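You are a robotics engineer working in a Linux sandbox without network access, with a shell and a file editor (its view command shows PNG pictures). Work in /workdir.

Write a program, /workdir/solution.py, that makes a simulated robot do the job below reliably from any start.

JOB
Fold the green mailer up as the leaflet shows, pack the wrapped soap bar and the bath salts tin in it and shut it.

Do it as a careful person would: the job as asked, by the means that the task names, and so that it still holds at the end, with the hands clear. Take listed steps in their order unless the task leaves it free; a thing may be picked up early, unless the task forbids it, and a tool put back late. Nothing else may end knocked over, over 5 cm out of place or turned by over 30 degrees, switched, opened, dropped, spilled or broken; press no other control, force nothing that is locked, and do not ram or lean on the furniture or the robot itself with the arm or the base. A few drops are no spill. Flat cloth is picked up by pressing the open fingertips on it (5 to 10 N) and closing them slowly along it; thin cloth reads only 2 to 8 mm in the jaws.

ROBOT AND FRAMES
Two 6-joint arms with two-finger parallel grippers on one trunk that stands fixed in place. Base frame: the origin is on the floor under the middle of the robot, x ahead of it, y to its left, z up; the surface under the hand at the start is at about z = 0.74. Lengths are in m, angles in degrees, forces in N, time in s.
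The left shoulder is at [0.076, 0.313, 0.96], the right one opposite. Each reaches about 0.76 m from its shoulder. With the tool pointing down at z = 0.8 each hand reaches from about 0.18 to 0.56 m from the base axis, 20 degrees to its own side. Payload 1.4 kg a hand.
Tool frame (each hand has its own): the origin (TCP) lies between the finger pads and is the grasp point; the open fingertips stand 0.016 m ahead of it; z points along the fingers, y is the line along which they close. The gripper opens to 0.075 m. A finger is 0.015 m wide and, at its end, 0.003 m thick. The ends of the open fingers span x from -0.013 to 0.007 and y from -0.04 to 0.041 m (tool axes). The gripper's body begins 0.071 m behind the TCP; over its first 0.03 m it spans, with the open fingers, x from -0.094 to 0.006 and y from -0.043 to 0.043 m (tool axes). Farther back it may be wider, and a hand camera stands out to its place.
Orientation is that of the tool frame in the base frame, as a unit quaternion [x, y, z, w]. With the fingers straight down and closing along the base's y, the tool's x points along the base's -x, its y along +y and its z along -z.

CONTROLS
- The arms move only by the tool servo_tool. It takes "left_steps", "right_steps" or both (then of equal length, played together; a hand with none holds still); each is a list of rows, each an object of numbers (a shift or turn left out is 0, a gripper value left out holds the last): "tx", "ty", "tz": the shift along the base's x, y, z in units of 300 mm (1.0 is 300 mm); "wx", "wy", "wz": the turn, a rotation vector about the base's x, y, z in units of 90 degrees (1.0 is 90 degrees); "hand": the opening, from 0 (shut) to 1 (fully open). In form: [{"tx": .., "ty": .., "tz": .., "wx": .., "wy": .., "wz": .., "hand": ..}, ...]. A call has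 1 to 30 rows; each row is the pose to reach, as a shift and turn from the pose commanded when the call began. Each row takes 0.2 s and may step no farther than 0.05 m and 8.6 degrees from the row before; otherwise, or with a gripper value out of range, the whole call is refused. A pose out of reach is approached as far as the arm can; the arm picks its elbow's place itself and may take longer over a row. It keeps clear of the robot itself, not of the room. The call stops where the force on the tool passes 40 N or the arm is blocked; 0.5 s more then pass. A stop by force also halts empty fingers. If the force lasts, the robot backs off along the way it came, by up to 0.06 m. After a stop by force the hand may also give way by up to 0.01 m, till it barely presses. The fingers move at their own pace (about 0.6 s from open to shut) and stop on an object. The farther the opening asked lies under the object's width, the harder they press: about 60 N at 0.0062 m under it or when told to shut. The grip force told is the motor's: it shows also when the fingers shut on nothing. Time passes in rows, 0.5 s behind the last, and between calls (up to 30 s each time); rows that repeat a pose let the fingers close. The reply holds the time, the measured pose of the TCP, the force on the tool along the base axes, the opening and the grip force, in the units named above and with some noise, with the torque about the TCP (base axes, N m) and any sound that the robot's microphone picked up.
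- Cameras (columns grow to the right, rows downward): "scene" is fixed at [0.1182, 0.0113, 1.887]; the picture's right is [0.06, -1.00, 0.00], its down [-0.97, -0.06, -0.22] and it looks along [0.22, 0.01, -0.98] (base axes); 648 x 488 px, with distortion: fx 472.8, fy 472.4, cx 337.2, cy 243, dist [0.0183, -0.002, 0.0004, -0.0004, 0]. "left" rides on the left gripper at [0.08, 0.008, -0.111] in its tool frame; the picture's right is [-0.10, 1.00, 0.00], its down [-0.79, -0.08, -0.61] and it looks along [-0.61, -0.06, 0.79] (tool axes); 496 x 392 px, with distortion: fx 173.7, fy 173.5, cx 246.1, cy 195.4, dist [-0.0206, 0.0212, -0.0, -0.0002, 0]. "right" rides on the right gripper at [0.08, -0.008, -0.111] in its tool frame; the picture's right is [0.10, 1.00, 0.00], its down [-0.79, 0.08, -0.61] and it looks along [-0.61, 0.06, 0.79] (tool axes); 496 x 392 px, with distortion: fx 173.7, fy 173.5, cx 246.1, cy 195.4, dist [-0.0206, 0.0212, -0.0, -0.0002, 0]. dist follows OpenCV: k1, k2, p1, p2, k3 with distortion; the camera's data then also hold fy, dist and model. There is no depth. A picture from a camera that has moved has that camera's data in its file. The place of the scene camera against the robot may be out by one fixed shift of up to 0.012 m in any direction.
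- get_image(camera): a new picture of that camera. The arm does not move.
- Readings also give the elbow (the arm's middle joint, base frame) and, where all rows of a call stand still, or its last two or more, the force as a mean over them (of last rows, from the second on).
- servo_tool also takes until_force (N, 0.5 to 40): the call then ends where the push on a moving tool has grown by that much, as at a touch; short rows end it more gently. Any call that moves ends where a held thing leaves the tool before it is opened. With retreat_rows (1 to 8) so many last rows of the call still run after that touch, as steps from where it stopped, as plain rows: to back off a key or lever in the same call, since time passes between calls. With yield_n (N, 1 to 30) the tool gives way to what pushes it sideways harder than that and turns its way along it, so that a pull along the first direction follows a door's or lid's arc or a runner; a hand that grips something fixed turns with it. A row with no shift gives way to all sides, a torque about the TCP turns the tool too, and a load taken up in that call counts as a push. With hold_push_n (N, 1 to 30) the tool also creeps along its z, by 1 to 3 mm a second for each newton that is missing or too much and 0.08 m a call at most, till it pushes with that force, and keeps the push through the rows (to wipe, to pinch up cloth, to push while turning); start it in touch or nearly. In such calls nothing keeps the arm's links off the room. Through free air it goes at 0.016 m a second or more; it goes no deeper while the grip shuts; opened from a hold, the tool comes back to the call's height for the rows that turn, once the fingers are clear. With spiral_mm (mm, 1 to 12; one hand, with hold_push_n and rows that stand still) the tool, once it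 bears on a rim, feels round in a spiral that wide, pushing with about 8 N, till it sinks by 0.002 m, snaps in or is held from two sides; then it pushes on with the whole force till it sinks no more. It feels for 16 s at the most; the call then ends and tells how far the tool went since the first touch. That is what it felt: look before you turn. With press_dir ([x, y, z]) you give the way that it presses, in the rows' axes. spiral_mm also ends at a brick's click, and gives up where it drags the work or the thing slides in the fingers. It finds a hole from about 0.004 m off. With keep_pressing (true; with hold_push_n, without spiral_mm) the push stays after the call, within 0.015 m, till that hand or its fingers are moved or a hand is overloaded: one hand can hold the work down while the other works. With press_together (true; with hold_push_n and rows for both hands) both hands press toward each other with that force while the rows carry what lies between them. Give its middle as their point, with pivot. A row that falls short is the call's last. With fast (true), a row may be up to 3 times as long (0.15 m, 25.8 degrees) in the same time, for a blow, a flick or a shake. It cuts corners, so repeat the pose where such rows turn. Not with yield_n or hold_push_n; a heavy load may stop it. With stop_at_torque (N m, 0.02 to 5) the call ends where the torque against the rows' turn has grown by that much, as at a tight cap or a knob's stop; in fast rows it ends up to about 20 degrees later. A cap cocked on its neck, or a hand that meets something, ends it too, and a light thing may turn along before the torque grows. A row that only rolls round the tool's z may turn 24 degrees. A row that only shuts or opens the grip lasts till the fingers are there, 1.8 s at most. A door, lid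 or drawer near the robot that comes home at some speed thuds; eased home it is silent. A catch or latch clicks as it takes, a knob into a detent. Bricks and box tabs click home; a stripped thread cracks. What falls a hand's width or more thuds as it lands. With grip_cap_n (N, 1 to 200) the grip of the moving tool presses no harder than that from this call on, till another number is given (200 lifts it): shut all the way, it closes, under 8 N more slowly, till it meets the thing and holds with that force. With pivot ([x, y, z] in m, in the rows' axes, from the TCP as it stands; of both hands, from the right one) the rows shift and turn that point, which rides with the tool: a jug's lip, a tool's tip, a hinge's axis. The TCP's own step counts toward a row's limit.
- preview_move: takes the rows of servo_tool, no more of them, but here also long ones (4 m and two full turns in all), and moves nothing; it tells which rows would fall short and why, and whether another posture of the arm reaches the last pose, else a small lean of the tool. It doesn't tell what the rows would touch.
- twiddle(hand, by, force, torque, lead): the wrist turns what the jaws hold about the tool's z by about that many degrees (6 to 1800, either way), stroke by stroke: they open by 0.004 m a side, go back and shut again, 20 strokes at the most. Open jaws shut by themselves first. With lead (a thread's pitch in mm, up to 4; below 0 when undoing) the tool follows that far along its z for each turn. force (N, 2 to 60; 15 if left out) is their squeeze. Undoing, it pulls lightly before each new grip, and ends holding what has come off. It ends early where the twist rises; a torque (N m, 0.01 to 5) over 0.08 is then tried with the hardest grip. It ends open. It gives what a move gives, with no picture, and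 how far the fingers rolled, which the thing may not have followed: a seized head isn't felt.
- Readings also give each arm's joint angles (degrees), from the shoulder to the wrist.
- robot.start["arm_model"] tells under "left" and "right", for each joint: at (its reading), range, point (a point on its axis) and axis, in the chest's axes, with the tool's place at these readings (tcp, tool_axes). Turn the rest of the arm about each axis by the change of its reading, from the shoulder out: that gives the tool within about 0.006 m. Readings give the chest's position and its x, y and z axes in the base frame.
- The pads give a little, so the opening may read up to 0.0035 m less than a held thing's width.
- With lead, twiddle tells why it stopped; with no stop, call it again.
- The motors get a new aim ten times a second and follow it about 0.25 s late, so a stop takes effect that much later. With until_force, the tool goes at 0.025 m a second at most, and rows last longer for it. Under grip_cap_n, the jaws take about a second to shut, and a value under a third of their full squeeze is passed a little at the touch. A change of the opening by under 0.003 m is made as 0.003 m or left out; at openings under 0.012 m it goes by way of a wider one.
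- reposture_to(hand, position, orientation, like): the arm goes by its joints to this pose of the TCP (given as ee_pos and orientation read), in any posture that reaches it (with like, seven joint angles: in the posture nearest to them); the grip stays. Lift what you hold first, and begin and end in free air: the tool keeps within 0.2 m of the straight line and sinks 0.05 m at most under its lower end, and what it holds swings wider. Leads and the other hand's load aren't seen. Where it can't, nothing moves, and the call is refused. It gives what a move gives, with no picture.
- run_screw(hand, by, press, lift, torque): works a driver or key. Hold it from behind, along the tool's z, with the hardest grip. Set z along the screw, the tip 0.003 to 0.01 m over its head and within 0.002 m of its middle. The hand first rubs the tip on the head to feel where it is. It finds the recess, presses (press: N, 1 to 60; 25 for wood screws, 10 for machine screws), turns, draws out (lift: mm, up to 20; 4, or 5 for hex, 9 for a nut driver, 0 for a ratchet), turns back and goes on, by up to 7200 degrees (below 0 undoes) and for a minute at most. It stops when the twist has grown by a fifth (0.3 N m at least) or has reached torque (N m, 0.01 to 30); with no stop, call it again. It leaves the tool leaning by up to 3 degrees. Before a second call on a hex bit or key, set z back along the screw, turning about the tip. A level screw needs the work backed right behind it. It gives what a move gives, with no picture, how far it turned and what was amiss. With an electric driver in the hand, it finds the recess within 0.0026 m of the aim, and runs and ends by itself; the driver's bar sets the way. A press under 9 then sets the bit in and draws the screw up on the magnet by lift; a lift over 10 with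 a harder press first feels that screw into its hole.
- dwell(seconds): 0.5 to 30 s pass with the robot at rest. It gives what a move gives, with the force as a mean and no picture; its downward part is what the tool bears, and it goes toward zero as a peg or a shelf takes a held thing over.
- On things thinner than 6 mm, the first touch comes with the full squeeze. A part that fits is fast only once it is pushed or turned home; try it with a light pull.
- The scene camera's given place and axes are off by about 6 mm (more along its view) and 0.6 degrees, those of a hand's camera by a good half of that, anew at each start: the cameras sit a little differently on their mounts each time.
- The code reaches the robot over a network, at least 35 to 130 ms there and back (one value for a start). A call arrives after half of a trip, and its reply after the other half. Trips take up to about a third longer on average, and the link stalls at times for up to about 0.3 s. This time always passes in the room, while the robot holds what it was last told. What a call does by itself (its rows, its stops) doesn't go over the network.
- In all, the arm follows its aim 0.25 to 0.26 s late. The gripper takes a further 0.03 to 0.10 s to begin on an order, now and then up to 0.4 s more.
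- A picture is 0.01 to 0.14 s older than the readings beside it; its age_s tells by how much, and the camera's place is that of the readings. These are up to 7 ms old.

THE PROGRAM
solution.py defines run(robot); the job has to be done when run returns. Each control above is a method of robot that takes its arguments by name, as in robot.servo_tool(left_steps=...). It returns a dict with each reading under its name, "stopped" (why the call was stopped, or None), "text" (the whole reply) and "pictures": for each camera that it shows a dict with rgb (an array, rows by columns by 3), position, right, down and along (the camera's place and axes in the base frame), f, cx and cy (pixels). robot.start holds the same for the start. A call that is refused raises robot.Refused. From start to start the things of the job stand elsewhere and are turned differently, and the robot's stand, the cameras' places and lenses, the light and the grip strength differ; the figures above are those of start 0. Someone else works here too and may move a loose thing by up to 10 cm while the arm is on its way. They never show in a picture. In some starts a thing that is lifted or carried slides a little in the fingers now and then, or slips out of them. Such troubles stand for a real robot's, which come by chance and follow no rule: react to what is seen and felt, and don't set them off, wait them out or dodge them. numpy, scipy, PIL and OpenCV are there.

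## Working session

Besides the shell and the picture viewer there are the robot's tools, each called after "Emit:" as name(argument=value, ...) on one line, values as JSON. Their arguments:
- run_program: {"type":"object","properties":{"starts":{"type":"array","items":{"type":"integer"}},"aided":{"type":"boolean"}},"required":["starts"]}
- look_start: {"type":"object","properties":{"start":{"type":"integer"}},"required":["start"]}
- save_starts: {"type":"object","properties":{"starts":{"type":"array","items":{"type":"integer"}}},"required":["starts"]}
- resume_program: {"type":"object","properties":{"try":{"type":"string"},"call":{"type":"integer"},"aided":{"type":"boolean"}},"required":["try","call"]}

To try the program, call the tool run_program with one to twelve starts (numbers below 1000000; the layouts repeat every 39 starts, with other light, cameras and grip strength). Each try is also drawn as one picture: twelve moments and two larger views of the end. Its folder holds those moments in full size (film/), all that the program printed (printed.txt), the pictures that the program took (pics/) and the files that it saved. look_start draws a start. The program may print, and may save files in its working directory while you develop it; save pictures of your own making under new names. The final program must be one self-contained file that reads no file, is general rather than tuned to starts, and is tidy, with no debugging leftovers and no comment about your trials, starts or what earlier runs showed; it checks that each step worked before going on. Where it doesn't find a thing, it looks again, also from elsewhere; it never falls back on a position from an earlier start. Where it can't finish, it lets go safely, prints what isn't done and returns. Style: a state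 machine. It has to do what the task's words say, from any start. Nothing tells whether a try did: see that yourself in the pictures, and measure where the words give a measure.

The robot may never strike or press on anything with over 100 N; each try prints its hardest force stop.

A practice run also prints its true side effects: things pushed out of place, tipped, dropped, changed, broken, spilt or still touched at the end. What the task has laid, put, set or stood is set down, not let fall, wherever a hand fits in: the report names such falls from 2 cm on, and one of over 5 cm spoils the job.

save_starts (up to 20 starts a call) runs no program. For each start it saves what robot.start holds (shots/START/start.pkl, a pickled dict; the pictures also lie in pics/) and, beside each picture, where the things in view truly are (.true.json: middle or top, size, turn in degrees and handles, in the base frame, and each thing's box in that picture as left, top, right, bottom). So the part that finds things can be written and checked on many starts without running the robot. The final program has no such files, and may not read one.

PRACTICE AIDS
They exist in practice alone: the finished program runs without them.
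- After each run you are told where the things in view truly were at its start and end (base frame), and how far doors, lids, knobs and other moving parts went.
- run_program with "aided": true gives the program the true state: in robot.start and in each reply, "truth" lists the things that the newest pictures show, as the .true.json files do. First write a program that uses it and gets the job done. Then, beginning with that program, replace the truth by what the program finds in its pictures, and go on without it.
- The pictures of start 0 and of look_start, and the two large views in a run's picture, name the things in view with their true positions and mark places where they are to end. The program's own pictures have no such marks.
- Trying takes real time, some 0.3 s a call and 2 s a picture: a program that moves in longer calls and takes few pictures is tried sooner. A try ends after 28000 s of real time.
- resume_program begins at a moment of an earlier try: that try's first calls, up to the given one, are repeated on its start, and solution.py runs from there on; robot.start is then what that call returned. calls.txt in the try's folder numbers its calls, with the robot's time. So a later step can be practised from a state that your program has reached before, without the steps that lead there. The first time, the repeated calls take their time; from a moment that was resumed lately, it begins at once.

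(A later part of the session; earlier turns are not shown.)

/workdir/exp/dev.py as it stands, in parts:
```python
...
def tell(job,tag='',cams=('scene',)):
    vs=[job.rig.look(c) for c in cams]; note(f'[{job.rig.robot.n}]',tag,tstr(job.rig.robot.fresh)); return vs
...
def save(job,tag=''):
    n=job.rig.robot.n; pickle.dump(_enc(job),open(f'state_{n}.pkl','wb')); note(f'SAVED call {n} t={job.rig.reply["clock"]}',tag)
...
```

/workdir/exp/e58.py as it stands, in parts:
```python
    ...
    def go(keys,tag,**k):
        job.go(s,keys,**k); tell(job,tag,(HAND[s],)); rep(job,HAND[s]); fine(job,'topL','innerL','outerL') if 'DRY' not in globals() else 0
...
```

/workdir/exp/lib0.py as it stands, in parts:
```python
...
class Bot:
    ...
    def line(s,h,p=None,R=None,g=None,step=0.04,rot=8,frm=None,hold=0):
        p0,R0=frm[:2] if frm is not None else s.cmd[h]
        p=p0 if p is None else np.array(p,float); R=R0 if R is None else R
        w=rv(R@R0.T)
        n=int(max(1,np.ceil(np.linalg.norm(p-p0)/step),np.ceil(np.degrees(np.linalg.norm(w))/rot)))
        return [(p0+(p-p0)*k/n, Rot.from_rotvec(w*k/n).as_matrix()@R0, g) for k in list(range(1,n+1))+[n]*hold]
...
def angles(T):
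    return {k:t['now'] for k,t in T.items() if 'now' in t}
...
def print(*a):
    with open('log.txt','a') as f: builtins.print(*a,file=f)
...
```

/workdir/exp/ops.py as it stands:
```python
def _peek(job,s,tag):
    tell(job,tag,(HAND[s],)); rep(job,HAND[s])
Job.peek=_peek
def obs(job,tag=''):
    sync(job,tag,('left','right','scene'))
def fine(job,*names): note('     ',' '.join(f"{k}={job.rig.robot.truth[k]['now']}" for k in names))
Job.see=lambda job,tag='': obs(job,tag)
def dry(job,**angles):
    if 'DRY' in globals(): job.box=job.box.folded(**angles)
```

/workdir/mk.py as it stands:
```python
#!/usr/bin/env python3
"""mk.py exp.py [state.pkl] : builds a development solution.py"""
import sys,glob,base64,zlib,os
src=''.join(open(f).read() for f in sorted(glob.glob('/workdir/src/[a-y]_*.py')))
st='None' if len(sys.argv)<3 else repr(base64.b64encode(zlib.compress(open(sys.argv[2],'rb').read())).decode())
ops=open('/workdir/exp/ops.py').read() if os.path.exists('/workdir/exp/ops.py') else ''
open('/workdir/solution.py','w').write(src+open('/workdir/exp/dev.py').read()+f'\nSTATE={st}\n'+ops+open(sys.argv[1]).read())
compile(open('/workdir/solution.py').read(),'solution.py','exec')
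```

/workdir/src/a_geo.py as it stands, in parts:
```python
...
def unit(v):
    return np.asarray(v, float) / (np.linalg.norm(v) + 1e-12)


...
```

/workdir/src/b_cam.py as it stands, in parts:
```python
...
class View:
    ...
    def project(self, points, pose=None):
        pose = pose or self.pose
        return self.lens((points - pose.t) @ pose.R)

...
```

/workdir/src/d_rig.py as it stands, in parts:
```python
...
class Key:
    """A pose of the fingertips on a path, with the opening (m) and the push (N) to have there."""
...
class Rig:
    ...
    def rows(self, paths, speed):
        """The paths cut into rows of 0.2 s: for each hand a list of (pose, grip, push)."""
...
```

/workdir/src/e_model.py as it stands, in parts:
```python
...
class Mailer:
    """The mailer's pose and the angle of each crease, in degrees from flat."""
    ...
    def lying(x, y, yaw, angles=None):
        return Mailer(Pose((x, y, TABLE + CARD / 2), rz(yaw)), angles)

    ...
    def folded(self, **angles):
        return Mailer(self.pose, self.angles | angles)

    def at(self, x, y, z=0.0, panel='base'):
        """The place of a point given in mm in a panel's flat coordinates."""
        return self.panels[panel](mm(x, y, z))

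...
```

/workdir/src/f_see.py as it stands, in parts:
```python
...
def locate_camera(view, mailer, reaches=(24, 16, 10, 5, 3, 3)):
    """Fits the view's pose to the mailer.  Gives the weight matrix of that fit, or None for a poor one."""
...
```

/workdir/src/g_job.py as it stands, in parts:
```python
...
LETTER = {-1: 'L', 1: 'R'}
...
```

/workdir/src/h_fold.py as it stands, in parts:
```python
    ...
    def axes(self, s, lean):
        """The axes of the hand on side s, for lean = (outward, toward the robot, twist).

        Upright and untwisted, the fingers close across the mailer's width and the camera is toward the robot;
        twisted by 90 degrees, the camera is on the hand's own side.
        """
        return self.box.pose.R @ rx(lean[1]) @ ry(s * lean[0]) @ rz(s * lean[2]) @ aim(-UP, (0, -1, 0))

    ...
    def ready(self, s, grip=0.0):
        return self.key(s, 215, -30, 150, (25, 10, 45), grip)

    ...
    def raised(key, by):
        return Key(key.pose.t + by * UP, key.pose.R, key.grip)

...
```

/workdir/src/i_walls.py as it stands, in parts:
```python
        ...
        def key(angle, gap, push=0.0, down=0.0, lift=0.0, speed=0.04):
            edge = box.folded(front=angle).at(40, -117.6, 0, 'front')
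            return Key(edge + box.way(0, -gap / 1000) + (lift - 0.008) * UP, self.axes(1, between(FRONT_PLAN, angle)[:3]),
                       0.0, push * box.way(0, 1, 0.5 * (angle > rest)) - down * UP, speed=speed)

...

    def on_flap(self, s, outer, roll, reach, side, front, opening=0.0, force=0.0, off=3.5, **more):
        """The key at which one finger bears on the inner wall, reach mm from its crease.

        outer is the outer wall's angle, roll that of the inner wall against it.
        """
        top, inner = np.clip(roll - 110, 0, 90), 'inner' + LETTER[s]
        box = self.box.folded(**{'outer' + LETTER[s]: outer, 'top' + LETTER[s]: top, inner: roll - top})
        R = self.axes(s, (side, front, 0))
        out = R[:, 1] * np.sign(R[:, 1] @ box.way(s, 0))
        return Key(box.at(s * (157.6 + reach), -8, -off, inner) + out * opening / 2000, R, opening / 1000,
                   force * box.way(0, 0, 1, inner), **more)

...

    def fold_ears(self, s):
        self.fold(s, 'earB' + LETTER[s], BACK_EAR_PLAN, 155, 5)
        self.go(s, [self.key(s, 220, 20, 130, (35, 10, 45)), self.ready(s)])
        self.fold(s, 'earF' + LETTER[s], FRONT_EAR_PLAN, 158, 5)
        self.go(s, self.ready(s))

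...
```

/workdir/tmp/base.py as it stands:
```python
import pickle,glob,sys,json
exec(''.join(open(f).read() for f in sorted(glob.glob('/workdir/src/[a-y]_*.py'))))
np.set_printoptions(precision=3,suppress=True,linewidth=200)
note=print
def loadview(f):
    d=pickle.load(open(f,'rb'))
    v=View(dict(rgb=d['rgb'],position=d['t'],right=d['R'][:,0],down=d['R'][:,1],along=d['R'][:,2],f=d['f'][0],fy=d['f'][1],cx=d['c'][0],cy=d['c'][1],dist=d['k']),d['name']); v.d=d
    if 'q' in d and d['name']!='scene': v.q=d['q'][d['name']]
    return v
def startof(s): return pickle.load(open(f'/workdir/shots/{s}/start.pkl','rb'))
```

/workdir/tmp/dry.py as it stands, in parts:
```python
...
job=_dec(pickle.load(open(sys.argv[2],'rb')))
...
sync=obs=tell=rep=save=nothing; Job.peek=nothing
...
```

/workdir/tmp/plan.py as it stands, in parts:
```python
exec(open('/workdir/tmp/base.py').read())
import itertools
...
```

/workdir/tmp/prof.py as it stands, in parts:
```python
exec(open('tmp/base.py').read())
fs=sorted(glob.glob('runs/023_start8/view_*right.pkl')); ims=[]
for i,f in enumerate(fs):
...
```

Emit:
resume_program(try="074_start8", call=191, aided=true)

```text
start 8: the program ran to its end; ended at 362 s after 22 calls; force stops 0; side effects: pillow box is still touched; picture: runs/075_start8/film.png
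truly, at the start (base frame, m): green mailer middle [0.437, -0.01, 0.741], turned -93.0 degrees; wrapped soap bar middle [0.572, 0.149, 0.749], turned -123.0 degrees; green mailer inside top [0.441, -0.011, 0.742], turned -93.0 degrees; bath salts tin middle [0.582, -0.338, 0.749], turned 94.0 degrees; green mailer left inner wall middle [0.447, 0.178, 0.741], turned to 0.0 degrees (shut 90.0, open 0.0); green mailer left wall top middle [0.445, 0.145, 0.741], turned to 0.0 degrees (shut 90.0, open 0.0); green mailer right inner wall middle [0.428, -0.198, 0.741], turned to 0.0 degrees (shut 90.0, open 0.0); green mailer left front ear middle [0.358, 0.107, 0.741], turned to -0.0 degrees (shut 90.0, open 0.0); green mailer left outer wall middle [0.443, 0.111, 0.741], turned to -0.0 degrees (shut 90.0, open 0.0); green mailer right wall top middle [0.43, -0.165, 0.741], turned to 0.0 degrees (shut 90.0, open 0.0)
truly, at the end (base frame, m): green mailer middle [0.368, 0.01, 0.741], turned -90.0 degrees; wrapped soap bar middle [0.56, 0.158, 0.749], turned -155.0 degrees; green mailer inside top [0.372, 0.01, 0.742], turned -90.0 degrees; bath salts tin middle [0.582, -0.338, 0.749], turned 94.0 degrees; green mailer right front ear middle [0.335, -0.087, 0.77], turned to 68.2 degrees (shut 90.0, open 0.0); green mailer front wall middle [0.312, 0.01, 0.772], turned to 91.3 degrees (shut 90.0, open 0.0); green mailer right back ear middle [0.4, -0.079, 0.772], turned to 88.8 degrees (shut 90.0, open 0.0); green mailer right outer wall middle [0.367, -0.112, 0.741], turned to 0.0 degrees (shut 90.0, open 0.0); green mailer back wall middle [0.426, 0.01, 0.772], turned to 86.4 degrees (shut 90.0, open 0.0); green mailer right wall top middle [0.367, -0.145, 0.741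], turned to 0.1 degrees (shut 90.0, open 0.0); green mailer right inner wall middle [0.367, -0.178, 0.741], turned to -0.0 degrees (shut 90.0, open 0.0); green mailer left front ear middle [0.337, 0.099, 0.77], turned to 89.3 degrees (shut 90.0, open 0.0); green mailer left wall top middle [0.368, 0.14, 0.792], turned to 40.1 degrees (shut 90.0, open 0.0); green mailer left back ear middle [0.401, 0.101, 0.772], turned to 84.6 degrees (shut 90.0, open 0.0); green mailer right lid wing middle [0.458, -0.096, 0.85], turned to 9.7 degrees (shut 90.0, open 0.0); green mailer lid middle [0.461, 0.01, 0.846], turned to -34.1 degrees (shut 90.0, open 0.0)
truly, parts that move: green mailer left inner wall turns from 90 (shut) to 0 (open) degrees: 0 at the start, 0 to 139.1 on the way, 73.5 at the end; green mailer left wall top turns from 90 (shut) to 0 (open) degrees: 0 at the start, -1.3 to 79.7 on the way, 40.1 at the end; green mailer right inner wall turns from 90 (shut) to 0 (open) degrees: 0 at the start, -0.1 to 0 on the way, -0 at the end; green mailer left front ear turns from 90 (shut) to 0 (open) degrees: -0 at the start, -32.6 to 170.3 on the way, 89.3 at the end; green mailer left outer wall turns from 90 (shut) to 0 (open) degrees: -0 at the start, -0 to 90.5 on the way, 89.2 at the end; green mailer right wall top turns from 90 (shut) to 0 (open) degrees: 0 at the start, -0.1 to 0.1 on the way, 0.1 at the end; green mailer front wall turns from 90 (shut) to 0 (open) degrees: 94 at the start, 80.9 to 94 on the way, 91.3 at the end; green mailer back wall turns from 90 (shut) to 0 (open) degrees: 89 at the start, 70.8 to 91.8 on the way, 86.4 at the end
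```

```bash
cd /workdir && ./lg
```

```text
== /workdir/runs/075_start8
[193] leaned M [0.367, 0.011, 0.741] yaw -90.0 tilt 0 front=91 back=86 earFR=68 earBR=89 outerL=90 topL=48 innerL=128 earFL=90 wingL=1
   [193]  left tip [0.3811 0.0887 0.7629] box [-85.1  18.5  21.9] err [-11.5  -3.3  -8.1] [-0.3  3.1 -1.6] F [-1.8, -1.0, 2.7] w 0.0093
      topL=48.3 innerL=127.6 outerL=90.4
SAVED call 193 t=344.9 
[195] 22 M [0.367, 0.01, 0.741] yaw -90.0 tilt 0 front=91 back=86 earFR=68 earBR=89 outerL=90 topL=48 innerL=127 earFL=90 wingL=1
   [195]  left tip [0.3879 0.0867 0.7625] box [-83.2  25.2  21.5] err [-4.8 -5.2 -0.5] [-0.7  0.7 -0.9] F [-2.9, -0.1, 4.8] w 0.009
      topL=48.5 innerL=127.1 outerL=90.4
[197] 17 M [0.367, 0.01, 0.741] yaw -90.0 tilt 0 front=91 back=86 earFR=68 earBR=89 outerL=90 topL=54 innerL=122 earFL=90 wingL=1
   [197]  left tip [0.3904 0.0866 0.763 ] box [-83.   27.7  22. ] err [-2.3 -5.4  5. ] [-0.6 -0.  -0.7] F [-7.9, 1.5, 10.4] w 0.009
      topL=53.8 innerL=122.4 outerL=90.4
[199] 6N M [0.368, 0.01, 0.741] yaw -90.0 tilt 0 front=91 back=86 earFR=68 earBR=89 outerL=90 topL=65 innerL=112 earFL=90 wingL=1
   [199]  left tip [0.3906 0.0867 0.7615] box [-83.1  28.   20.5] err [-2.1 -5.3  3.5] [-0.3 -0.  -1. ] F [-6.5, 1.5, 15.1] w 0.009
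      topL=64.9 innerL=111.9 outerL=89.8
SAVED call 199 t=348.6 
[201] 12N M [0.368, 0.01, 0.741] yaw -90.0 tilt 0 front=91 back=86 earFR=68 earBR=89 outerL=90 topL=73 innerL=104 earFL=90 wingL=1
   [201]  left tip [0.3887 0.0871 0.7591] box [-83.6  26.1  18.1] err [-3.9 -4.8  1.1] [-0.1  0.6 -1.1] F [-7.1, 1.9, 21.7] w 0.009
      topL=73.2 innerL=104.1 outerL=89.7
SAVED call 201 t=350.1 
[203] 12N shut M [0.368, 0.01, 0.741] yaw -90.0 tilt 0 front=91 back=86 earFR=68 earBR=89 outerL=90 topL=73 innerL=107 earFL=90 wingL=1
   [203]  left tip [0.3889 0.0876 0.7593] box [-84.   26.2  18.3] err [-3.8 -4.4  1.3] [-0.5  0.5 -0.9] F [-2.7, -1.2, 20.7] w 0.0058
      topL=72.9 innerL=107.3 outerL=89.8
SAVED call 203 t=352.1 
[205] 18N M [0.368, 0.01, 0.741] yaw -90.0 tilt 0 front=91 back=86 earFR=68 earBR=89 outerL=90 topL=73 innerL=107 earFL=90 wingL=1
   [205]  left tip [0.387  0.0893 0.7561] box [-85.7  24.3  15.1] err [-5.7 -2.7 -1.9] [ 0.1  1.2 -0.9] F [-5.6, 1.4, 24.4] w 0.0058
      topL=73.1 innerL=107.2 outerL=89.8
SAVED call 205 t=354.6 
[207] open M [0.368, 0.01, 0.741] yaw -90.0 tilt 0 front=91 back=86 lid=-34 earFR=68 earBR=89 outerL=89 topL=80 innerL=75 earFL=90 wingL=1
   [207]  left tip [0.3856 0.0796 0.7557] box [-76.   23.   14.7] err [ -7.1 -12.4  -2.3] [-1.5  1.6 -2.2] F [-3.6, -3.0, 22.5] w 0.0296
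      topL=79.7 innerL=75.1 outerL=88.6
[209] lifted M [0.368, 0.01, 0.741] yaw -90.0 tilt 0 front=91 back=86 earFR=68 earBR=89 outerL=89 topL=63 innerL=103 earFL=90 wingL=1
   [209]  left tip [0.388  0.0912 0.7676] box [-87.6  25.4  26.6] err [-4.6 -0.8 -3.4] [-0.1  0.8 -0.3] F [0.4, 0.2, -3.8] w 0.0345
      topL=62.9 innerL=102.9 outerL=89.2
[213] free M [0.368, 0.01, 0.741] yaw -90.0 tilt 0 front=91 back=86 lid=-34 earFR=68 earBR=89 wingR=10 topL=40 innerL=74 earFL=89 earBL=85
SAVED call 213 t=361.7 
SAVED call 213 t=361.7 end
```

```bash
cd /workdir && python3 - <<'E'
import json
d=json.load(open('shots/8/pics/'+[f for f in __import__('os').listdir('shots/8/pics') if 'scene' in f and 'true' in f][0]))
for t in (d if isinstance(d,list) else d.get('things',d)):
    if any(k in t['name'] for k in ('inner','wall top','tuck')) or t['name']=='green mailer': print(t)
E
grep -h TEXT runs/06[2-7]_start8/log.txt runs/075_start8/log.txt | sed 's/TEXT [0-9]*//' | sort | uniq -c; ls runs/075_start8/pics; cat runs/065_start8/log.txt | cut -c1-200; cat runs/067_start8/log.txt runs/068_start8/log.txt| cut -c1-200
```

```text
{'name': 'green mailer', 'centre': [0.437, -0.01, 0.741], 'size': [0.181, 0.112, 0.002], 'yaw': -93.0, 'tilt': 0, 'foot_top_z': [0.74, 0.742], 'box': [273, 210, 354, 276]}
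{'name': 'green mailer left inner wall', 'centre': [0.447, 0.178, 0.741], 'handles': [[0.448, 0.2, 0.741]], 'moves': 'turns', 'axis': [1.0, -0.05, 0.0], 'pivot': [0.445, 0.147, 0.741], 'now': 0.0, 'shut_open': [90.0, 0.0], 'box': [229, 193, 268, 237]}
{'name': 'green mailer left wall top', 'centre': [0.445, 0.145, 0.741], 'moves': 'turns', 'axis': [1.0, -0.05, 0.0], 'pivot': [0.445, 0.142, 0.741], 'now': 0.0, 'shut_open': [90.0, 0.0], 'box': [250, 201, 269, 237]}
{'name': 'green mailer right inner wall', 'centre': [0.428, -0.198, 0.741], 'handles': [[0.427, -0.221, 0.741]], 'moves': 'turns', 'axis': [-1.0, 0.05, 0.0], 'pivot': [0.429, -0.168, 0.741], 'now': 0.0, 'shut_open': [90.0, 0.0], 'box': [361, 249, 398, 295]}
{'name': 'green mailer right wall top', 'centre': [0.43, -0.165, 0.741], 'moves': 'turns', 'axis': [-1.0, 0.05, 0.0], 'pivot': [0.43, -0.163, 0.741], 'now': 0.0, 'shut_open': [90.0, 0.0], 'box': [360, 248, 378, 286]}
      1     stopped in row 5 (right hand): the force on the tool passed its limit at 41 N (the readings are from after the stop); the commanded pose is now the measured one
      1     stopped in row 9 (right hand): the force on the tool passed its limit at 43 N (the readings are from after the stop); the commanded pose is now the measured one
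      4     stops so far: 1, the hardest at 43 N
      1     stops so far: 2, the hardest at 43 N
231_left.json
231_left.png
233_left.json
233_left.png
235_left.json
235_left.png
237_left.json
237_left.png
239_left.json
239_left.png
241_left.json
241_left.png
243_left.json
243_left.png
246_left.json
246_left.png
248_left.json
248_left.png
250_left.json
250_left.png
252_left.json
252_left.png
253_right.json
253_right.png
254_scene.json
254_scene.png
[205] start M [0.374, 0.012, 0.741] yaw -89.0 tilt 0 front=84 back=84 lid=-26 outerR=90 topR=84 innerR=95 earFR=90 earBR=90 wingR=9 earFL=-10 earBL=-26
   [205]  right tip [ 0.393  -0.0792  0.7602] box [81.8 28.4 19.2] err [0. 0. 0.] [ 0. -0. -0.] F [-1.8, -0.1, 6.5] w 0.0081
0.1631, -0.194, 1.1911]
right joints allow a turn about the tool's z of: [80.0, -160.0]
chest position: [-0.0003, 0.0, 0.96]
chest axes: [[1.0, -0.0001, 0.0002], [0.0001, 1.0, 0.0], [-0.0002, 0.0, 1.0]]
stops so far: 1, the hardest at 43 N
stopped in row 9 (right hand): the force on the tool passed its limit at 43 N (the readings are from after the stop); the commanded pose is now the measured one
   TEXT 206 stops so far: 2, the hardest at 43 N
   TEXT 206 stopped in row 5 (right hand): the force on the tool passed its limit at 41 N (the readings are from after the stop); the commanded pose is now the measured one
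Traceback (most recent call last):
  File "solution.py", line 864, in run
    try: main(job)
         ~~~~^^^^^
  File "solution.py", line 892, in main
    go([K(88,26,12,(0,52,0),0.0,push=-18*UP,wait=5)],'shut',speed=0.1,squeeze=60); save(job)
    ~~^^^^^^^^^^^^^^^^^^^^^^^^^^^^^^^^^^^^^^^^^^^^^^^^^^^^^^^^^^^^^^^^^^^^^^^^^^^
  File "solution.py", line 889, in go
    job.go(s,keys,**k); tell(job,tag,('right',)); rep(job,'right')
    ~~~~~~^^^^^^^^^^^^
  File "solution.py", line 731, in go
    self.rig.move(**{HAND[s]: keys}, **more)
    ~~~~~~~~~~~~~^^^^^^^^^^^^^^^^^^^^^^^^^^^
  File "solution.py", line 361, in move
    self.send(orders, {'grip_cap_n': squeeze} if squeeze else {})
    ~~~~~~~~~^^^^^^^^^^^^^^^^^^^^^^^^^^^^^^^^^^^^^^^^^^^^^^^^^^^^
  File "solution.py", line 401, in send
    raise Trouble(f"a move was stopped: {self.reply['stopped'] or 'out of reach'}")
<run_path>.Trouble: a move was stopped: stopped in row 5 (right hand): the force on the tool passed its limit at 41 N (the readings are from after the stop); the commanded pose is now the measured one

SAVED call 206 t=278.9 end
[201] open, pressed M [0.373, 0.012, 0.741] yaw -89.0 tilt 0 front=83 back=83 lid=-26 outerR=90 topR=73 innerR=105 earFR=90 earBR=90 wingR=9 earFL=-10 earBL=-26
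   [201]  right tip [ 0.3899 -0.0699  0.7578] box [72.7 25.1 16.8] err [-4.4 15.9  3.8] [1.8 0.7 2.4] F [-5.8, 1.5, 25.6] w 0.0296
      outerR=89.6 topR=73.4 innerR=105.3
[203] lifted M [0.373, 0.012, 0.741] yaw -89.0 tilt 0 front=83 back=83 lid=-26 outerR=89 topR=59 innerR=100 earFR=89 earBR=89 wingR=9 earFL=-10 earBL=-26
   [203]  right tip [ 0.393  -0.0804  0.7693] box [83.  28.5 28.3] err [-1.4  3.  -1.7] [0.4 0.2 0.5] F [0.0, -0.2, -4.3] w 0.0348
      outerR=89.0 topR=59.4 innerR=100.3
[207] free M [0.373, 0.012, 0.741] yaw -89.0 tilt 0 front=83 back=81 lid=-26 topR=38 innerR=72 earFR=82 earBR=83 earFL=-10 earBL=-26 wingL=1
      outerR=89.0 topR=37.8 innerR=72.2
SAVED call 207 t=277.3 
[209] dwell 10 M [0.374, 0.012, 0.741] yaw -89.0 tilt 0 front=83 back=81 lid=-26 topR=38 innerR=72 earFR=82 earBR=83 earFL=-10 earBL=-26 wingL=1
      outerR=89.0 topR=37.8 innerR=72.2
[211] dwell 30 M [0.374, 0.012, 0.741] yaw -89.0 tilt 0 front=83 back=81 lid=-26 topR=38 innerR=72 earFR=82 earBR=83 earFL=-10 earBL=-26 wingL=1
      outerR=89.0 topR=37.8 innerR=72.2
[213] dwell 30 M [0.374, 0.012, 0.741] yaw -89.0 tilt 0 front=83 back=81 lid=-26 topR=38 innerR=72 earFR=82 earBR=83 earFL=-10 earBL=-26 wingL=1
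      outerR=89.0 topR=37.8 innerR=72.2
SAVED call 213 t=277.3 end
[213]  M [0.374, 0.012, 0.741] yaw -89.0 tilt 0 front=84 back=84 lid=-26 outerR=90 topR=76 innerR=104 earFR=90 earBR=90 earFL=-10 earBL=-26
      outerR=89.6 topR=75.6 innerR=103.5
[215] dwell 10 M [0.374, 0.012, 0.741] yaw -89.0 tilt 0 front=84 back=84 lid=-26 outerR=90 topR=75 innerR=104 earFR=90 earBR=90 earFL=-10 earBL=-26
      outerR=89.6 topR=75.3 innerR=103.9
[217] dwell 30 M [0.374, 0.012, 0.741] yaw -89.0 tilt 0 front=84 back=83 lid=-26 outerR=90 topR=75 innerR=104 earFR=90 earBR=90 earFL=-10 earBL=-26
      outerR=89.6 topR=74.9 innerR=104.3
[219] dwell 30 M [0.374, 0.012, 0.741] yaw -89.0 tilt 0 front=84 back=83 lid=-26 outerR=90 topR=75 innerR=104 earFR=90 earBR=90 earFL=-10 earBL=-26
      outerR=89.6 topR=74.7 innerR=104.5
[221] dwell 30 M [0.374, 0.012, 0.741] yaw -89.0 tilt 0 front=84 back=83 lid=-26 outerR=90 topR=75 innerR=105 earFR=90 earBR=90 earFL=-10 earBL=-26
      outerR=89.7 topR=74.6 innerR=104.6
SAVED call 221 t=284.0 end
```

```bash
cd /workdir && python3 - <<'E'
import pickle,cv2,numpy as np
d=pickle.load(open('runs/066_start8/state_212.pkl','rb'))
r=d['d']['rig']['d']; print(r['clicks'], list(r['reply'].keys()))
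ims=[cv2.imread(f) for f in ('runs/075_start8/pics/241_left.png','runs/075_start8/pics/246_left.png','runs/075_start8/pics/253_right.png','runs/066_start8/pics/260_left.png')]
cv2.imwrite('tmp/m.png',np.vstack([np.hstack([cv2.resize(i,None,fx=1.6,fy=1.6,interpolation=cv2.INTER_CUBIC) for i in ims[k:k+2]]) for k in (0,2)]))
E
```

```text
0 ['stopped', 'text', 'clock', 'left_ee_pos', 'left_orientation', 'left_ft_force', 'left_torque', 'left_width', 'left_gripper_force', 'left_joint angles', 'left_elbow', 'right_ee_pos', 'right_orientation', 'right_ft_force', 'right_torque', 'right_width', 'right_gripper_force', 'right_joint angles', 'right_elbow', "right joints allow a turn about the tool's z of", 'chest position', 'chest axes', 'stops so far', 'truth']
```

View /workdir/tmp/m.png

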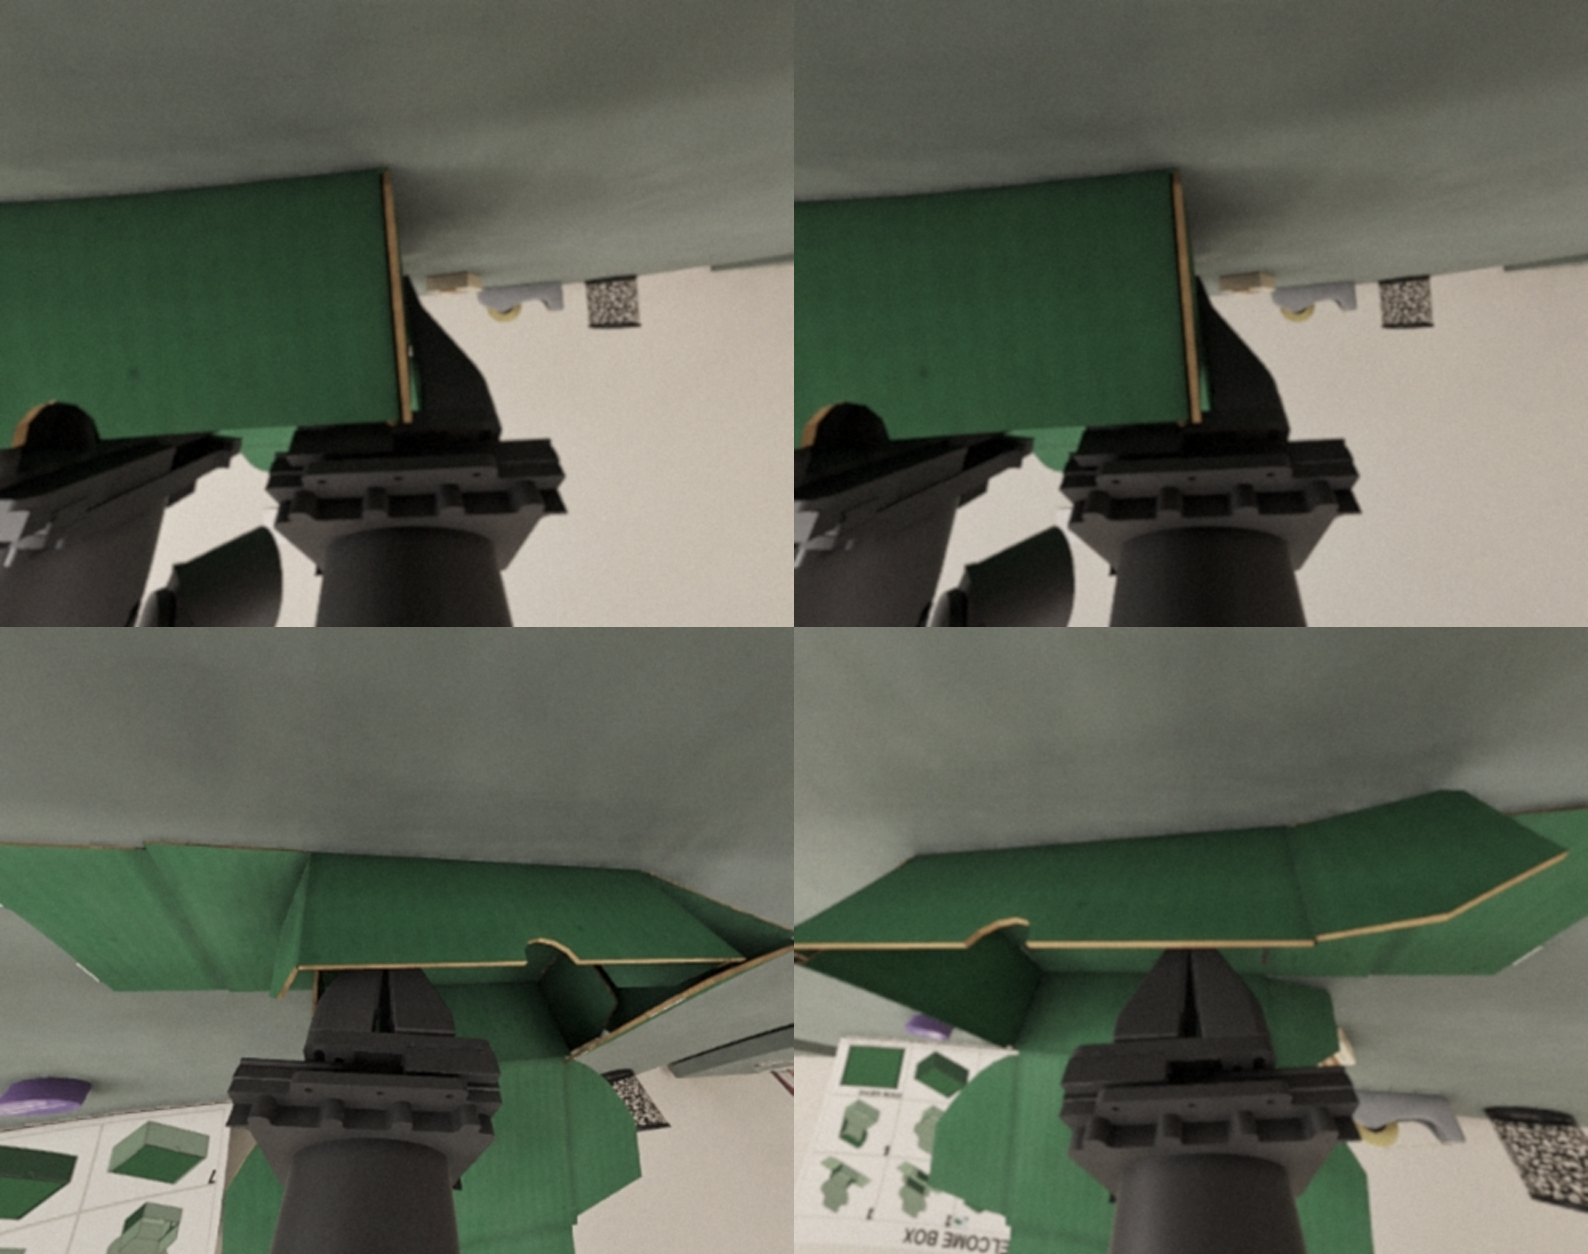

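```bash
cd /workdir && cat > exp/e59.py <<'E'
def main(job):
    rig=job.rig; s=1; sync(job)
    for k in (job.key(s,215,-60,40,(0,-10,90)),job.key(s,170,0,18,(-10,10,90)),job.key(s,185,25,14,(0,10,90)),job.key(s,50,25,14,(10,10,90)),job.key(s,55,-25,14,(25,10,90)),job.key(s,70,60,14,(0,15,0)),job.key(s,215,70,14,(0,15,0))):
        job.go(s,[job.raised(k,0.03),k],settle=2); tell(job,'',('right',))
E
python3 tmp/dry.py exp/e59.py runs/017_start8/state_49.pkl; ./mk.py exp/e59.py runs/017_start8/state_49.pkl
```

```text
main:4 r rows 12 room 20@0  
main:4 r rows 6 room 49@0  
main:4 r rows 4 room 53@3  
main:4 r rows 7 room 56@0  
main:4 r rows 5 room 45@4  
main:4 r rows 16 room 47@0  
main:4 r rows 7 room 62@6  
time 18
```

Emit:
resume_program(try="017_start8", call=49, aided=true)

```text
start 8: the program ran to its end; ended at 82 s after 15 calls; force stops 0; side effects: none; picture: runs/076_start8/film.png
truly, at the start (base frame, m): green mailer middle [0.437, -0.01, 0.741], turned -93.0 degrees; wrapped soap bar middle [0.572, 0.149, 0.749], turned -123.0 degrees; green mailer inside top [0.441, -0.011, 0.742], turned -93.0 degrees; bath salts tin middle [0.582, -0.338, 0.749], turned 94.0 degrees; green mailer left inner wall middle [0.447, 0.178, 0.741], turned to 0.0 degrees (shut 90.0, open 0.0); green mailer left wall top middle [0.445, 0.145, 0.741], turned to 0.0 degrees (shut 90.0, open 0.0); green mailer right inner wall middle [0.428, -0.198, 0.741], turned to 0.0 degrees (shut 90.0, open 0.0); green mailer left front ear middle [0.358, 0.107, 0.741], turned to -0.0 degrees (shut 90.0, open 0.0); green mailer left outer wall middle [0.443, 0.111, 0.741], turned to -0.0 degrees (shut 90.0, open 0.0); green mailer right wall top middle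 [0.43, -0.165, 0.741], turned to 0.0 degrees (shut 90.0, open 0.0)
truly, at the end (base frame, m): green mailer middle [0.369, 0.003, 0.741], turned -92.0 degrees; wrapped soap bar middle [0.559, 0.167, 0.749], turned -153.0 degrees; green mailer inside top [0.373, 0.002, 0.742], turned -92.0 degrees; bath salts tin middle [0.582, -0.338, 0.749], turned 94.0 degrees; green mailer right inner wall middle [0.361, -0.185, 0.741], turned to 0.0 degrees (shut 90.0, open 0.0); green mailer right wall top middle [0.363, -0.153, 0.741], turned to 0.0 degrees (shut 90.0, open 0.0); green mailer right back ear middle [0.45, -0.114, 0.741], turned to 0.0 degrees (shut 90.0, open 0.0); green mailer right outer wall middle [0.364, -0.119, 0.741], turned to -0.0 degrees (shut 90.0, open 0.0); green mailer right lid wing middle [0.539, -0.111, 0.741], turned to 0.0 degrees (shut 90.0, open 0.0); green mailer right front ear middle [0.279, -0.107, 0.741], turned to 0.0 degrees (shut 90.0, open 0.0); green mailer back wall middle [0.456, -0.001, 0.741], turned to -0.0 degrees (shut 90.0, open 0.0); green mailer lid middle [0.542, -0.005, 0.741], turned to -0.0 degrees (shut 90.0, open 0.0); green mailer front wall middle [0.283, 0.006, 0.741], turned to 0.0 degrees (shut 90.0, open 0.0); green mailer tuck flap middle [0.625, -0.008, 0.741], turned to 0.0 degrees (shut 90.0, open 0.0); green mailer left inner wall middle [0.377, 0.19, 0.741], turned to 0.0 degrees (shut 90.0, open 0.0); green mailer left wall top middle [0.376, 0.158, 0.741], turned to 0.0 degrees (shut 90.0, open 0.0)
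truly, parts that move: green mailer left inner wall turns from 90 (shut) to 0 (open) degrees: 0 at the start, 0 to 0 on the way, 0 at the end; green mailer left wall top turns from 90 (shut) to 0 (open) degrees: 0 at the start, 0 to 0 on the way, 0 at the end; green mailer right inner wall turns from 90 (shut) to 0 (open) degrees: 0 at the start, 0 to 0 on the way, 0 at the end; green mailer left front ear turns from 90 (shut) to 0 (open) degrees: -0 at the start, -0 to -0 on the way, 0 at the end; green mailer left outer wall turns from 90 (shut) to 0 (open) degrees: -0 at the start, -0 to -0 on the way, 0 at the end; green mailer right wall top turns from 90 (shut) to 0 (open) degrees: 0 at the start, 0 to 0 on the way, 0 at the end; green mailer right front ear turns from 90 (shut) to 0 (open) degrees: -0 at the start, -0 to -0 on the way, 0 at the end; green mailer right outer wall turns from 90 (shut) to 0 (open) degrees: -0 at the start, -0 to -0 on the way, -0 at the end
```

```bash
cd /workdir && cat > tmp/o3.py <<'E'
exec(open('/workdir/tmp/base.py').read())
d=sorted(glob.glob('/workdir/runs/*'))[-1]; rows=[]
for f in sorted(glob.glob(d+'/view_*right.pkl'))[1:]:
    v=loadview(f); m=v.d['truth']['green mailer']; b=Mailer.lying(*m['centre'][:2],m['yaw']); locate_camera(v,b,(10,6,3,3))
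    ims=[]
    for x0,x1 in ((75,100),(205,230)):
        Y,X=np.meshgrid(np.arange(-58,58,0.15),np.arange(x0,x1,0.15)); P=b.pose(np.stack([X,Y,np.full_like(X,1.0)],-1)/1000)
        im=cv2.remap(v.rgb,*np.moveaxis(v.project(P).astype(np.float32),-1,0),cv2.INTER_CUBIC); im=np.clip(im*1.5,0,255).astype(np.uint8)
        for x in range(x0,x1,5): cv2.line(im,(0,int((x-x0)/0.15)),(14,int((x-x0)/0.15)),(255,0,0)); cv2.putText(im,str(x),(16,int((x-x0)/0.15)+4),0,0.35,(255,0,0))
        ims.append(im)
    rows.append(np.hstack(ims))
cv2.imwrite('/workdir/tmp/m.png',np.vstack(rows)[...,::-1])
E
python3 tmp/o3.py
```

```text
(no output)
```

View /workdir/tmp/m.png

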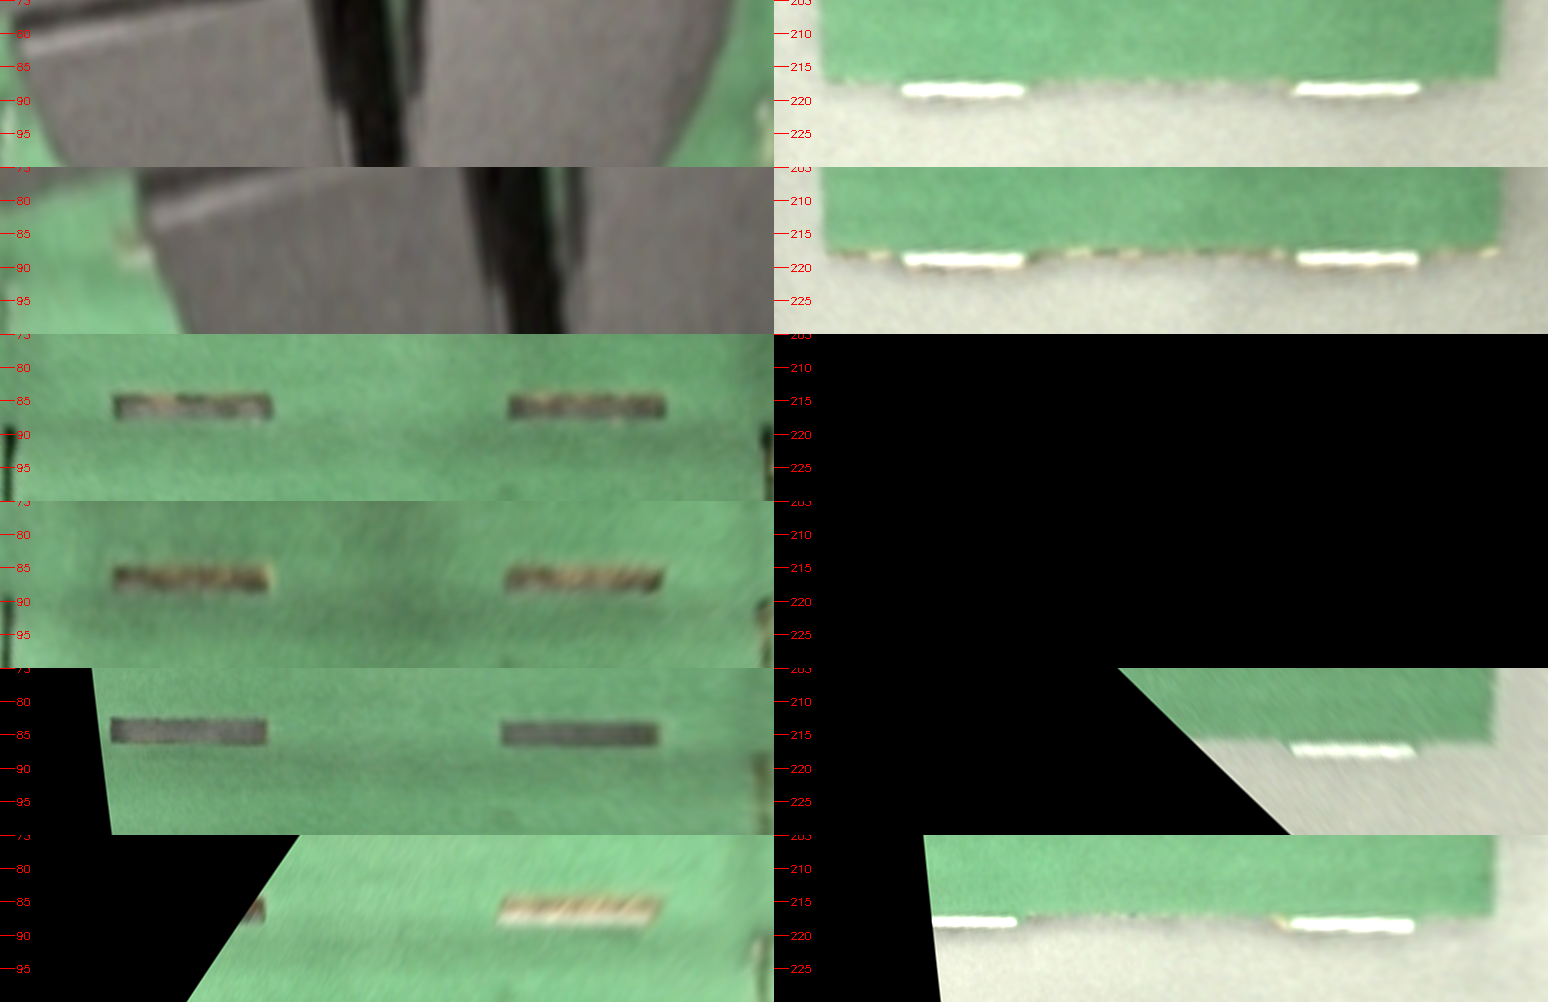

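```bash
cd /workdir && python3 - <<'E'
s=open('src/i_walls.py').read()
a=s.index('    def on_flap'); b=s.index('    def fold_ears')
s=s[:a]+'''    def on_flap(self, s, outer, top, inner, reach, side, force, opening=0.0, off=3.5, **more):
        """The key at which one finger bears on the inner wall, reach mm from its crease, with these creases' angles."""
        letter = LETTER[s]
        box = self.box.folded(**{'outer' + letter: outer, 'top' + letter: top, 'inner' + letter: inner})
        R = self.axes(s, (side, 12, 0))
        out = R[:, 1] * np.sign(R[:, 1] @ box.way(s, 0))
        way = unit(box.way(0, 0, 1, 'top' + letter) + box.way(0, 0, 1, 'inner' + letter))
        return Key(box.at(s * (157.6 + reach), -8, -off, 'inner' + letter) + out * opening / 2000, R, opening / 1000,
                   force * way, **more)

    def roll_side(self, s):
        """Slides under the raised flap, stands the outer wall up and rolls the inner wall in over the ears."""
        def flap(*a, **more):
            return self.on_flap(s, *a, **more)

        self.go(s, [self.key(s, 245, -20, 60, (30, 10, 0)), self.key(s, 236, -8, 14, (54, 10, 0)),
                    *[self.key(s, x, -8, z, (54, 10, 0), speed=0.05) for x, z in ((230, 4), (200, 3), (170, 4))]])
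        self.go(s, [flap(15, 10, 42, 11, 52, 1.5), flap(35, 10, 40, 11, 45, 1.5), flap(55, 10, 35, 11, 38, 1.5),
                    flap(75, 10, 32, 10, 32, 1.5), flap(91, 12, 28, 10, 28, 1.5)], speed=0.06)
        self.peek(s, 'outer up')
        self.go(s, flap(91, 35, 28, 10, 24, 3.5, 28, wait=2), speed=0.04)
        self.peek(s, '35')
        self.go(s, flap(91, 65, 28, 10, 18, 4, 28, off=2.5), speed=0.04)
        self.peek(s, '65')
        self.go(s, flap(91, 92, 28, 10, 10, 4, 28, off=1.5), speed=0.04)
        self.peek(s, '92')
        self.go(s, flap(90, 90, 45, 22, 5, 3, 28, off=1), speed=0.04)
        self.peek(s, '135')
        self.go(s, [flap(90, 90, 60, 32, 2, 2.5, 28, off=1), flap(90, 90, 75, 40, 0, 2, 22, off=1)], speed=0.04)
        self.peek(s, 'rolled')
        self.go(s, self.key(s, 88.4, -8, 18, (0, 12, 0), wait=6), squeeze=12)
        self.peek(s, 'pinched')

'''+s[b:]
open('src/i_walls.py','w').write(s)
E
cat > exp/e60.py <<'E'
def main(job):
    rig=job.rig; s=-1; sync(job)
    job.roll_side(s); save(job)
    job.go(s,job.key(s,88.4,-8,18,(0,12,0),0.036,wait=4)); job.peek(s,'open')
    job.go(s,[job.key(s,88.4,-25,85,(0,12,0),0.036),job.ready(s)]); obs(job,'free'); save(job)
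E
python3 tmp/dry.py exp/e60.py runs/074_start8/state_184.pkl; ./mk.py exp/e60.py runs/074_start8/state_184.pkl
```

```text
roll_side:903 l rows 22 room 32@19  innerL-1@19
roll_side:905 l rows 14 room 33@0  innerL7@0
roll_side:908 l rows 4 room 51@0  
roll_side:910 l rows 2 room 53@0  
roll_side:912 l rows 3 room 55@2 arm 57@2 
roll_side:914 l rows 2 room 54@1 arm 49@1 
roll_side:916 l rows 4 room 54@3 arm 36@3 earBL3@3 earFL6@2
roll_side:918 l rows 7 room 54@0 arm 37@4 earFL-0@0 earBL2@0 wingL6@0 lid6@2
main:4 l rows 5 room 54@0 arm 37@2 wingL5@2 lid6@1
main:5 l rows 11 room 43@1 arm 38@2 
time 23
```

Emit:
resume_program(try="074_start8", call=184, aided=true)

```text
start 8: the program ran to its end; ended at 351 s after 22 calls; force stops 0; side effects: pillow box is still touched; picture: runs/077_start8/film.png
truly, at the start (base frame, m): green mailer middle [0.437, -0.01, 0.741], turned -93.0 degrees; wrapped soap bar middle [0.572, 0.149, 0.749], turned -123.0 degrees; green mailer inside top [0.441, -0.011, 0.742], turned -93.0 degrees; bath salts tin middle [0.582, -0.338, 0.749], turned 94.0 degrees; green mailer left inner wall middle [0.447, 0.178, 0.741], turned to 0.0 degrees (shut 90.0, open 0.0); green mailer left wall top middle [0.445, 0.145, 0.741], turned to 0.0 degrees (shut 90.0, open 0.0); green mailer right inner wall middle [0.428, -0.198, 0.741], turned to 0.0 degrees (shut 90.0, open 0.0); green mailer left front ear middle [0.358, 0.107, 0.741], turned to -0.0 degrees (shut 90.0, open 0.0); green mailer left outer wall middle [0.443, 0.111, 0.741], turned to -0.0 degrees (shut 90.0, open 0.0); green mailer right wall top middle [0.43, -0.165, 0.741], turned to 0.0 degrees (shut 90.0, open 0.0)
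truly, at the end (base frame, m): green mailer middle [0.366, 0.011, 0.741], turned -89.0 degrees; wrapped soap bar middle [0.56, 0.158, 0.749], turned -155.0 degrees; green mailer inside top [0.37, 0.011, 0.742], turned -89.0 degrees; bath salts tin middle [0.582, -0.338, 0.749], turned 94.0 degrees; green mailer right front ear middle [0.335, -0.087, 0.77], turned to 68.3 degrees (shut 90.0, open 0.0); green mailer front wall middle [0.311, 0.01, 0.772], turned to 91.1 degrees (shut 90.0, open 0.0); green mailer right back ear middle [0.401, -0.078, 0.772], turned to 88.8 degrees (shut 90.0, open 0.0); green mailer right outer wall middle [0.368, -0.111, 0.741], turned to 0.0 degrees (shut 90.0, open 0.0); green mailer back wall middle [0.424, 0.012, 0.772], turned to 86.2 degrees (shut 90.0, open 0.0); green mailer right wall top middle [0.368, -0.144, 0.741], turned to 0.0 degrees (shut 90.0, open 0.0); green mailer right inner wall middle [0.368, -0.177, 0.741], turned to -0.0 degrees (shut 90.0, open 0.0); green mailer left front ear middle [0.334, 0.099, 0.77], turned to 89.3 degrees (shut 90.0, open 0.0); green mailer left wall top middle [0.365, 0.141, 0.791], turned to 43.1 degrees (shut 90.0, open 0.0); green mailer left back ear middle [0.399, 0.102, 0.772], turned to 84.2 degrees (shut 90.0, open 0.0); green mailer right lid wing middle [0.459, -0.094, 0.85], turned to 9.7 degrees (shut 90.0, open 0.0); green mailer lid middle [0.46, 0.012, 0.846], turned to -34.1 degrees (shut 90.0, open 0.0)
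truly, parts that move: green mailer left inner wall turns from 90 (shut) to 0 (open) degrees: 0 at the start, 0 to 108.9 on the way, 93.3 at the end; green mailer left wall top turns from 90 (shut) to 0 (open) degrees: 0 at the start, -1.3 to 82.8 on the way, 43.1 at the end; green mailer right inner wall turns from 90 (shut) to 0 (open) degrees: 0 at the start, -0.1 to 0 on the way, -0 at the end; green mailer left front ear turns from 90 (shut) to 0 (open) degrees: -0 at the start, -32.6 to 170.3 on the way, 89.3 at the end; green mailer left outer wall turns from 90 (shut) to 0 (open) degrees: -0 at the start, -0 to 90.4 on the way, 88.8 at the end; green mailer right wall top turns from 90 (shut) to 0 (open) degrees: 0 at the start, -0.1 to 0.1 on the way, 0 at the end; green mailer front wall turns from 90 (shut) to 0 (open) degrees: 94 at the start, 80.9 to 94 on the way, 91.1 at the end; green mailer back wall turns from 90 (shut) to 0 (open) degrees: 89 at the start, 70.8 to 91.8 on the way, 86.2 at the end
```

```bash
cd /workdir && ./lg
```

```text
== /workdir/runs/077_start8
[185]  M [0.366, 0.011, 0.741] yaw -89.0 tilt 0 front=92 back=92 earFR=68 earBR=89 innerL=15 earFL=91 earBL=83
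[188] outer up M [0.366, 0.011, 0.741] yaw -89.0 tilt 0 front=92 back=86 earFR=68 earBR=89 outerL=90 topL=9 innerL=26 earFL=91 earBL=90 wingL=1
   [188]  left tip [0.3538 0.087  0.818 ] box [-83.3  -8.9  77. ] err [-0.9 -1.4  0.5] [-0.6  0.1 -0.5] F [-3.5, 2.9, 2.1] w 0.0
[190] 35 M [0.366, 0.011, 0.741] yaw -89.0 tilt 0 front=92 back=86 earFR=68 earBR=89 outerL=90 topL=19 innerL=40 earFL=91 earBL=90 wingL=1
   [190]  left tip [0.3541 0.0887 0.8119] box [-85.   -8.5  70.9] err [-1.8 -7.2  3.1] [-2.   0.2 -0.7] F [-3.5, 2.2, 3.0] w 0.0281
[192] 65 M [0.366, 0.011, 0.741] yaw -89.0 tilt 0 front=92 back=86 earFR=68 earBR=89 outerL=87 topL=50 innerL=45 earFL=91 earBL=89 wingL=1
   [192]  left tip [0.3541 0.0878 0.802 ] box [-84.1  -8.6  61. ] err [-1.5 -4.3 -0.5] [-1.   0.5 -0.6] F [-4.5, 1.7, 3.0] w 0.0281
[194] 92 M [0.366, 0.011, 0.741] yaw -89.0 tilt 0 front=91 back=86 earFR=68 earBR=89 outerL=84 topL=71 innerL=46 earFL=91 earBL=89 wingL=1
   [194]  left tip [0.3535 0.0931 0.7965] box [-89.4  -9.2  55.5] err [-1.7  0.1  0. ] [-0.3  0.5 -0.3] F [-4.3, 2.4, 3.8] w 0.0281
[196] 135 M [0.366, 0.011, 0.741] yaw -89.0 tilt 0 front=91 back=86 earFR=68 earBR=89 outerL=88 topL=77 innerL=66 earFL=90 earBL=89 wingL=1
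   [196]  left tip [0.3528 0.0887 0.7849] box [-85.   -9.8  43.9] err [-2.1  1.4 -2. ] [ 0.2  0.7 -0. ] F [-3.5, 1.6, 2.5] w 0.0281
[198] rolled M [0.366, 0.011, 0.741] yaw -89.0 tilt 0 front=91 back=86 earFR=68 earBR=89 outerL=89 topL=83 innerL=88 earFL=90 earBL=89 wingL=1
   [198]  left tip [0.3528 0.0917 0.7627] box [-88.1  -9.9  21.7] err [-1.8  2.4 -1.9] [ 0.3  0.6 -0.1] F [-4.5, 1.6, 2.8] w 0.0223
[200] pinched M [0.366, 0.011, 0.741] yaw -89.0 tilt 0 front=91 back=86 earFR=68 earBR=89 outerL=90 topL=71 innerL=109 earFL=90 earBL=90 wingL=1
   [200]  left tip [0.3544 0.0908 0.7603] box [-87.2  -8.3  19.3] err [-0.3 -1.2  1.3] [-0.4  0.1 -0.1] F [0.0, -1.2, 4.2] w 0.0061
SAVED call 200 t=345.6 
[202] open M [0.366, 0.011, 0.741] yaw -89.0 tilt 0 front=91 back=86 earFR=68 earBR=89 outerL=89 topL=68 innerL=93 earFL=90 earBL=89 wingL=1
   [202]  left tip [0.3547 0.09   0.7599] box [-86.3  -8.   18.9] err [-0.  -2.1  0.9] [-0.4 -0.1 -0.1] F [-0.6, 0.2, 1.8] w 0.036
[206] free M [0.366, 0.011, 0.741] yaw -89.0 tilt 0 front=91 back=86 lid=-34 earFR=68 earBR=89 wingR=10 topL=43 earFL=89 earBL=84
SAVED call 206 t=350.9 
SAVED call 206 t=350.9 end
```

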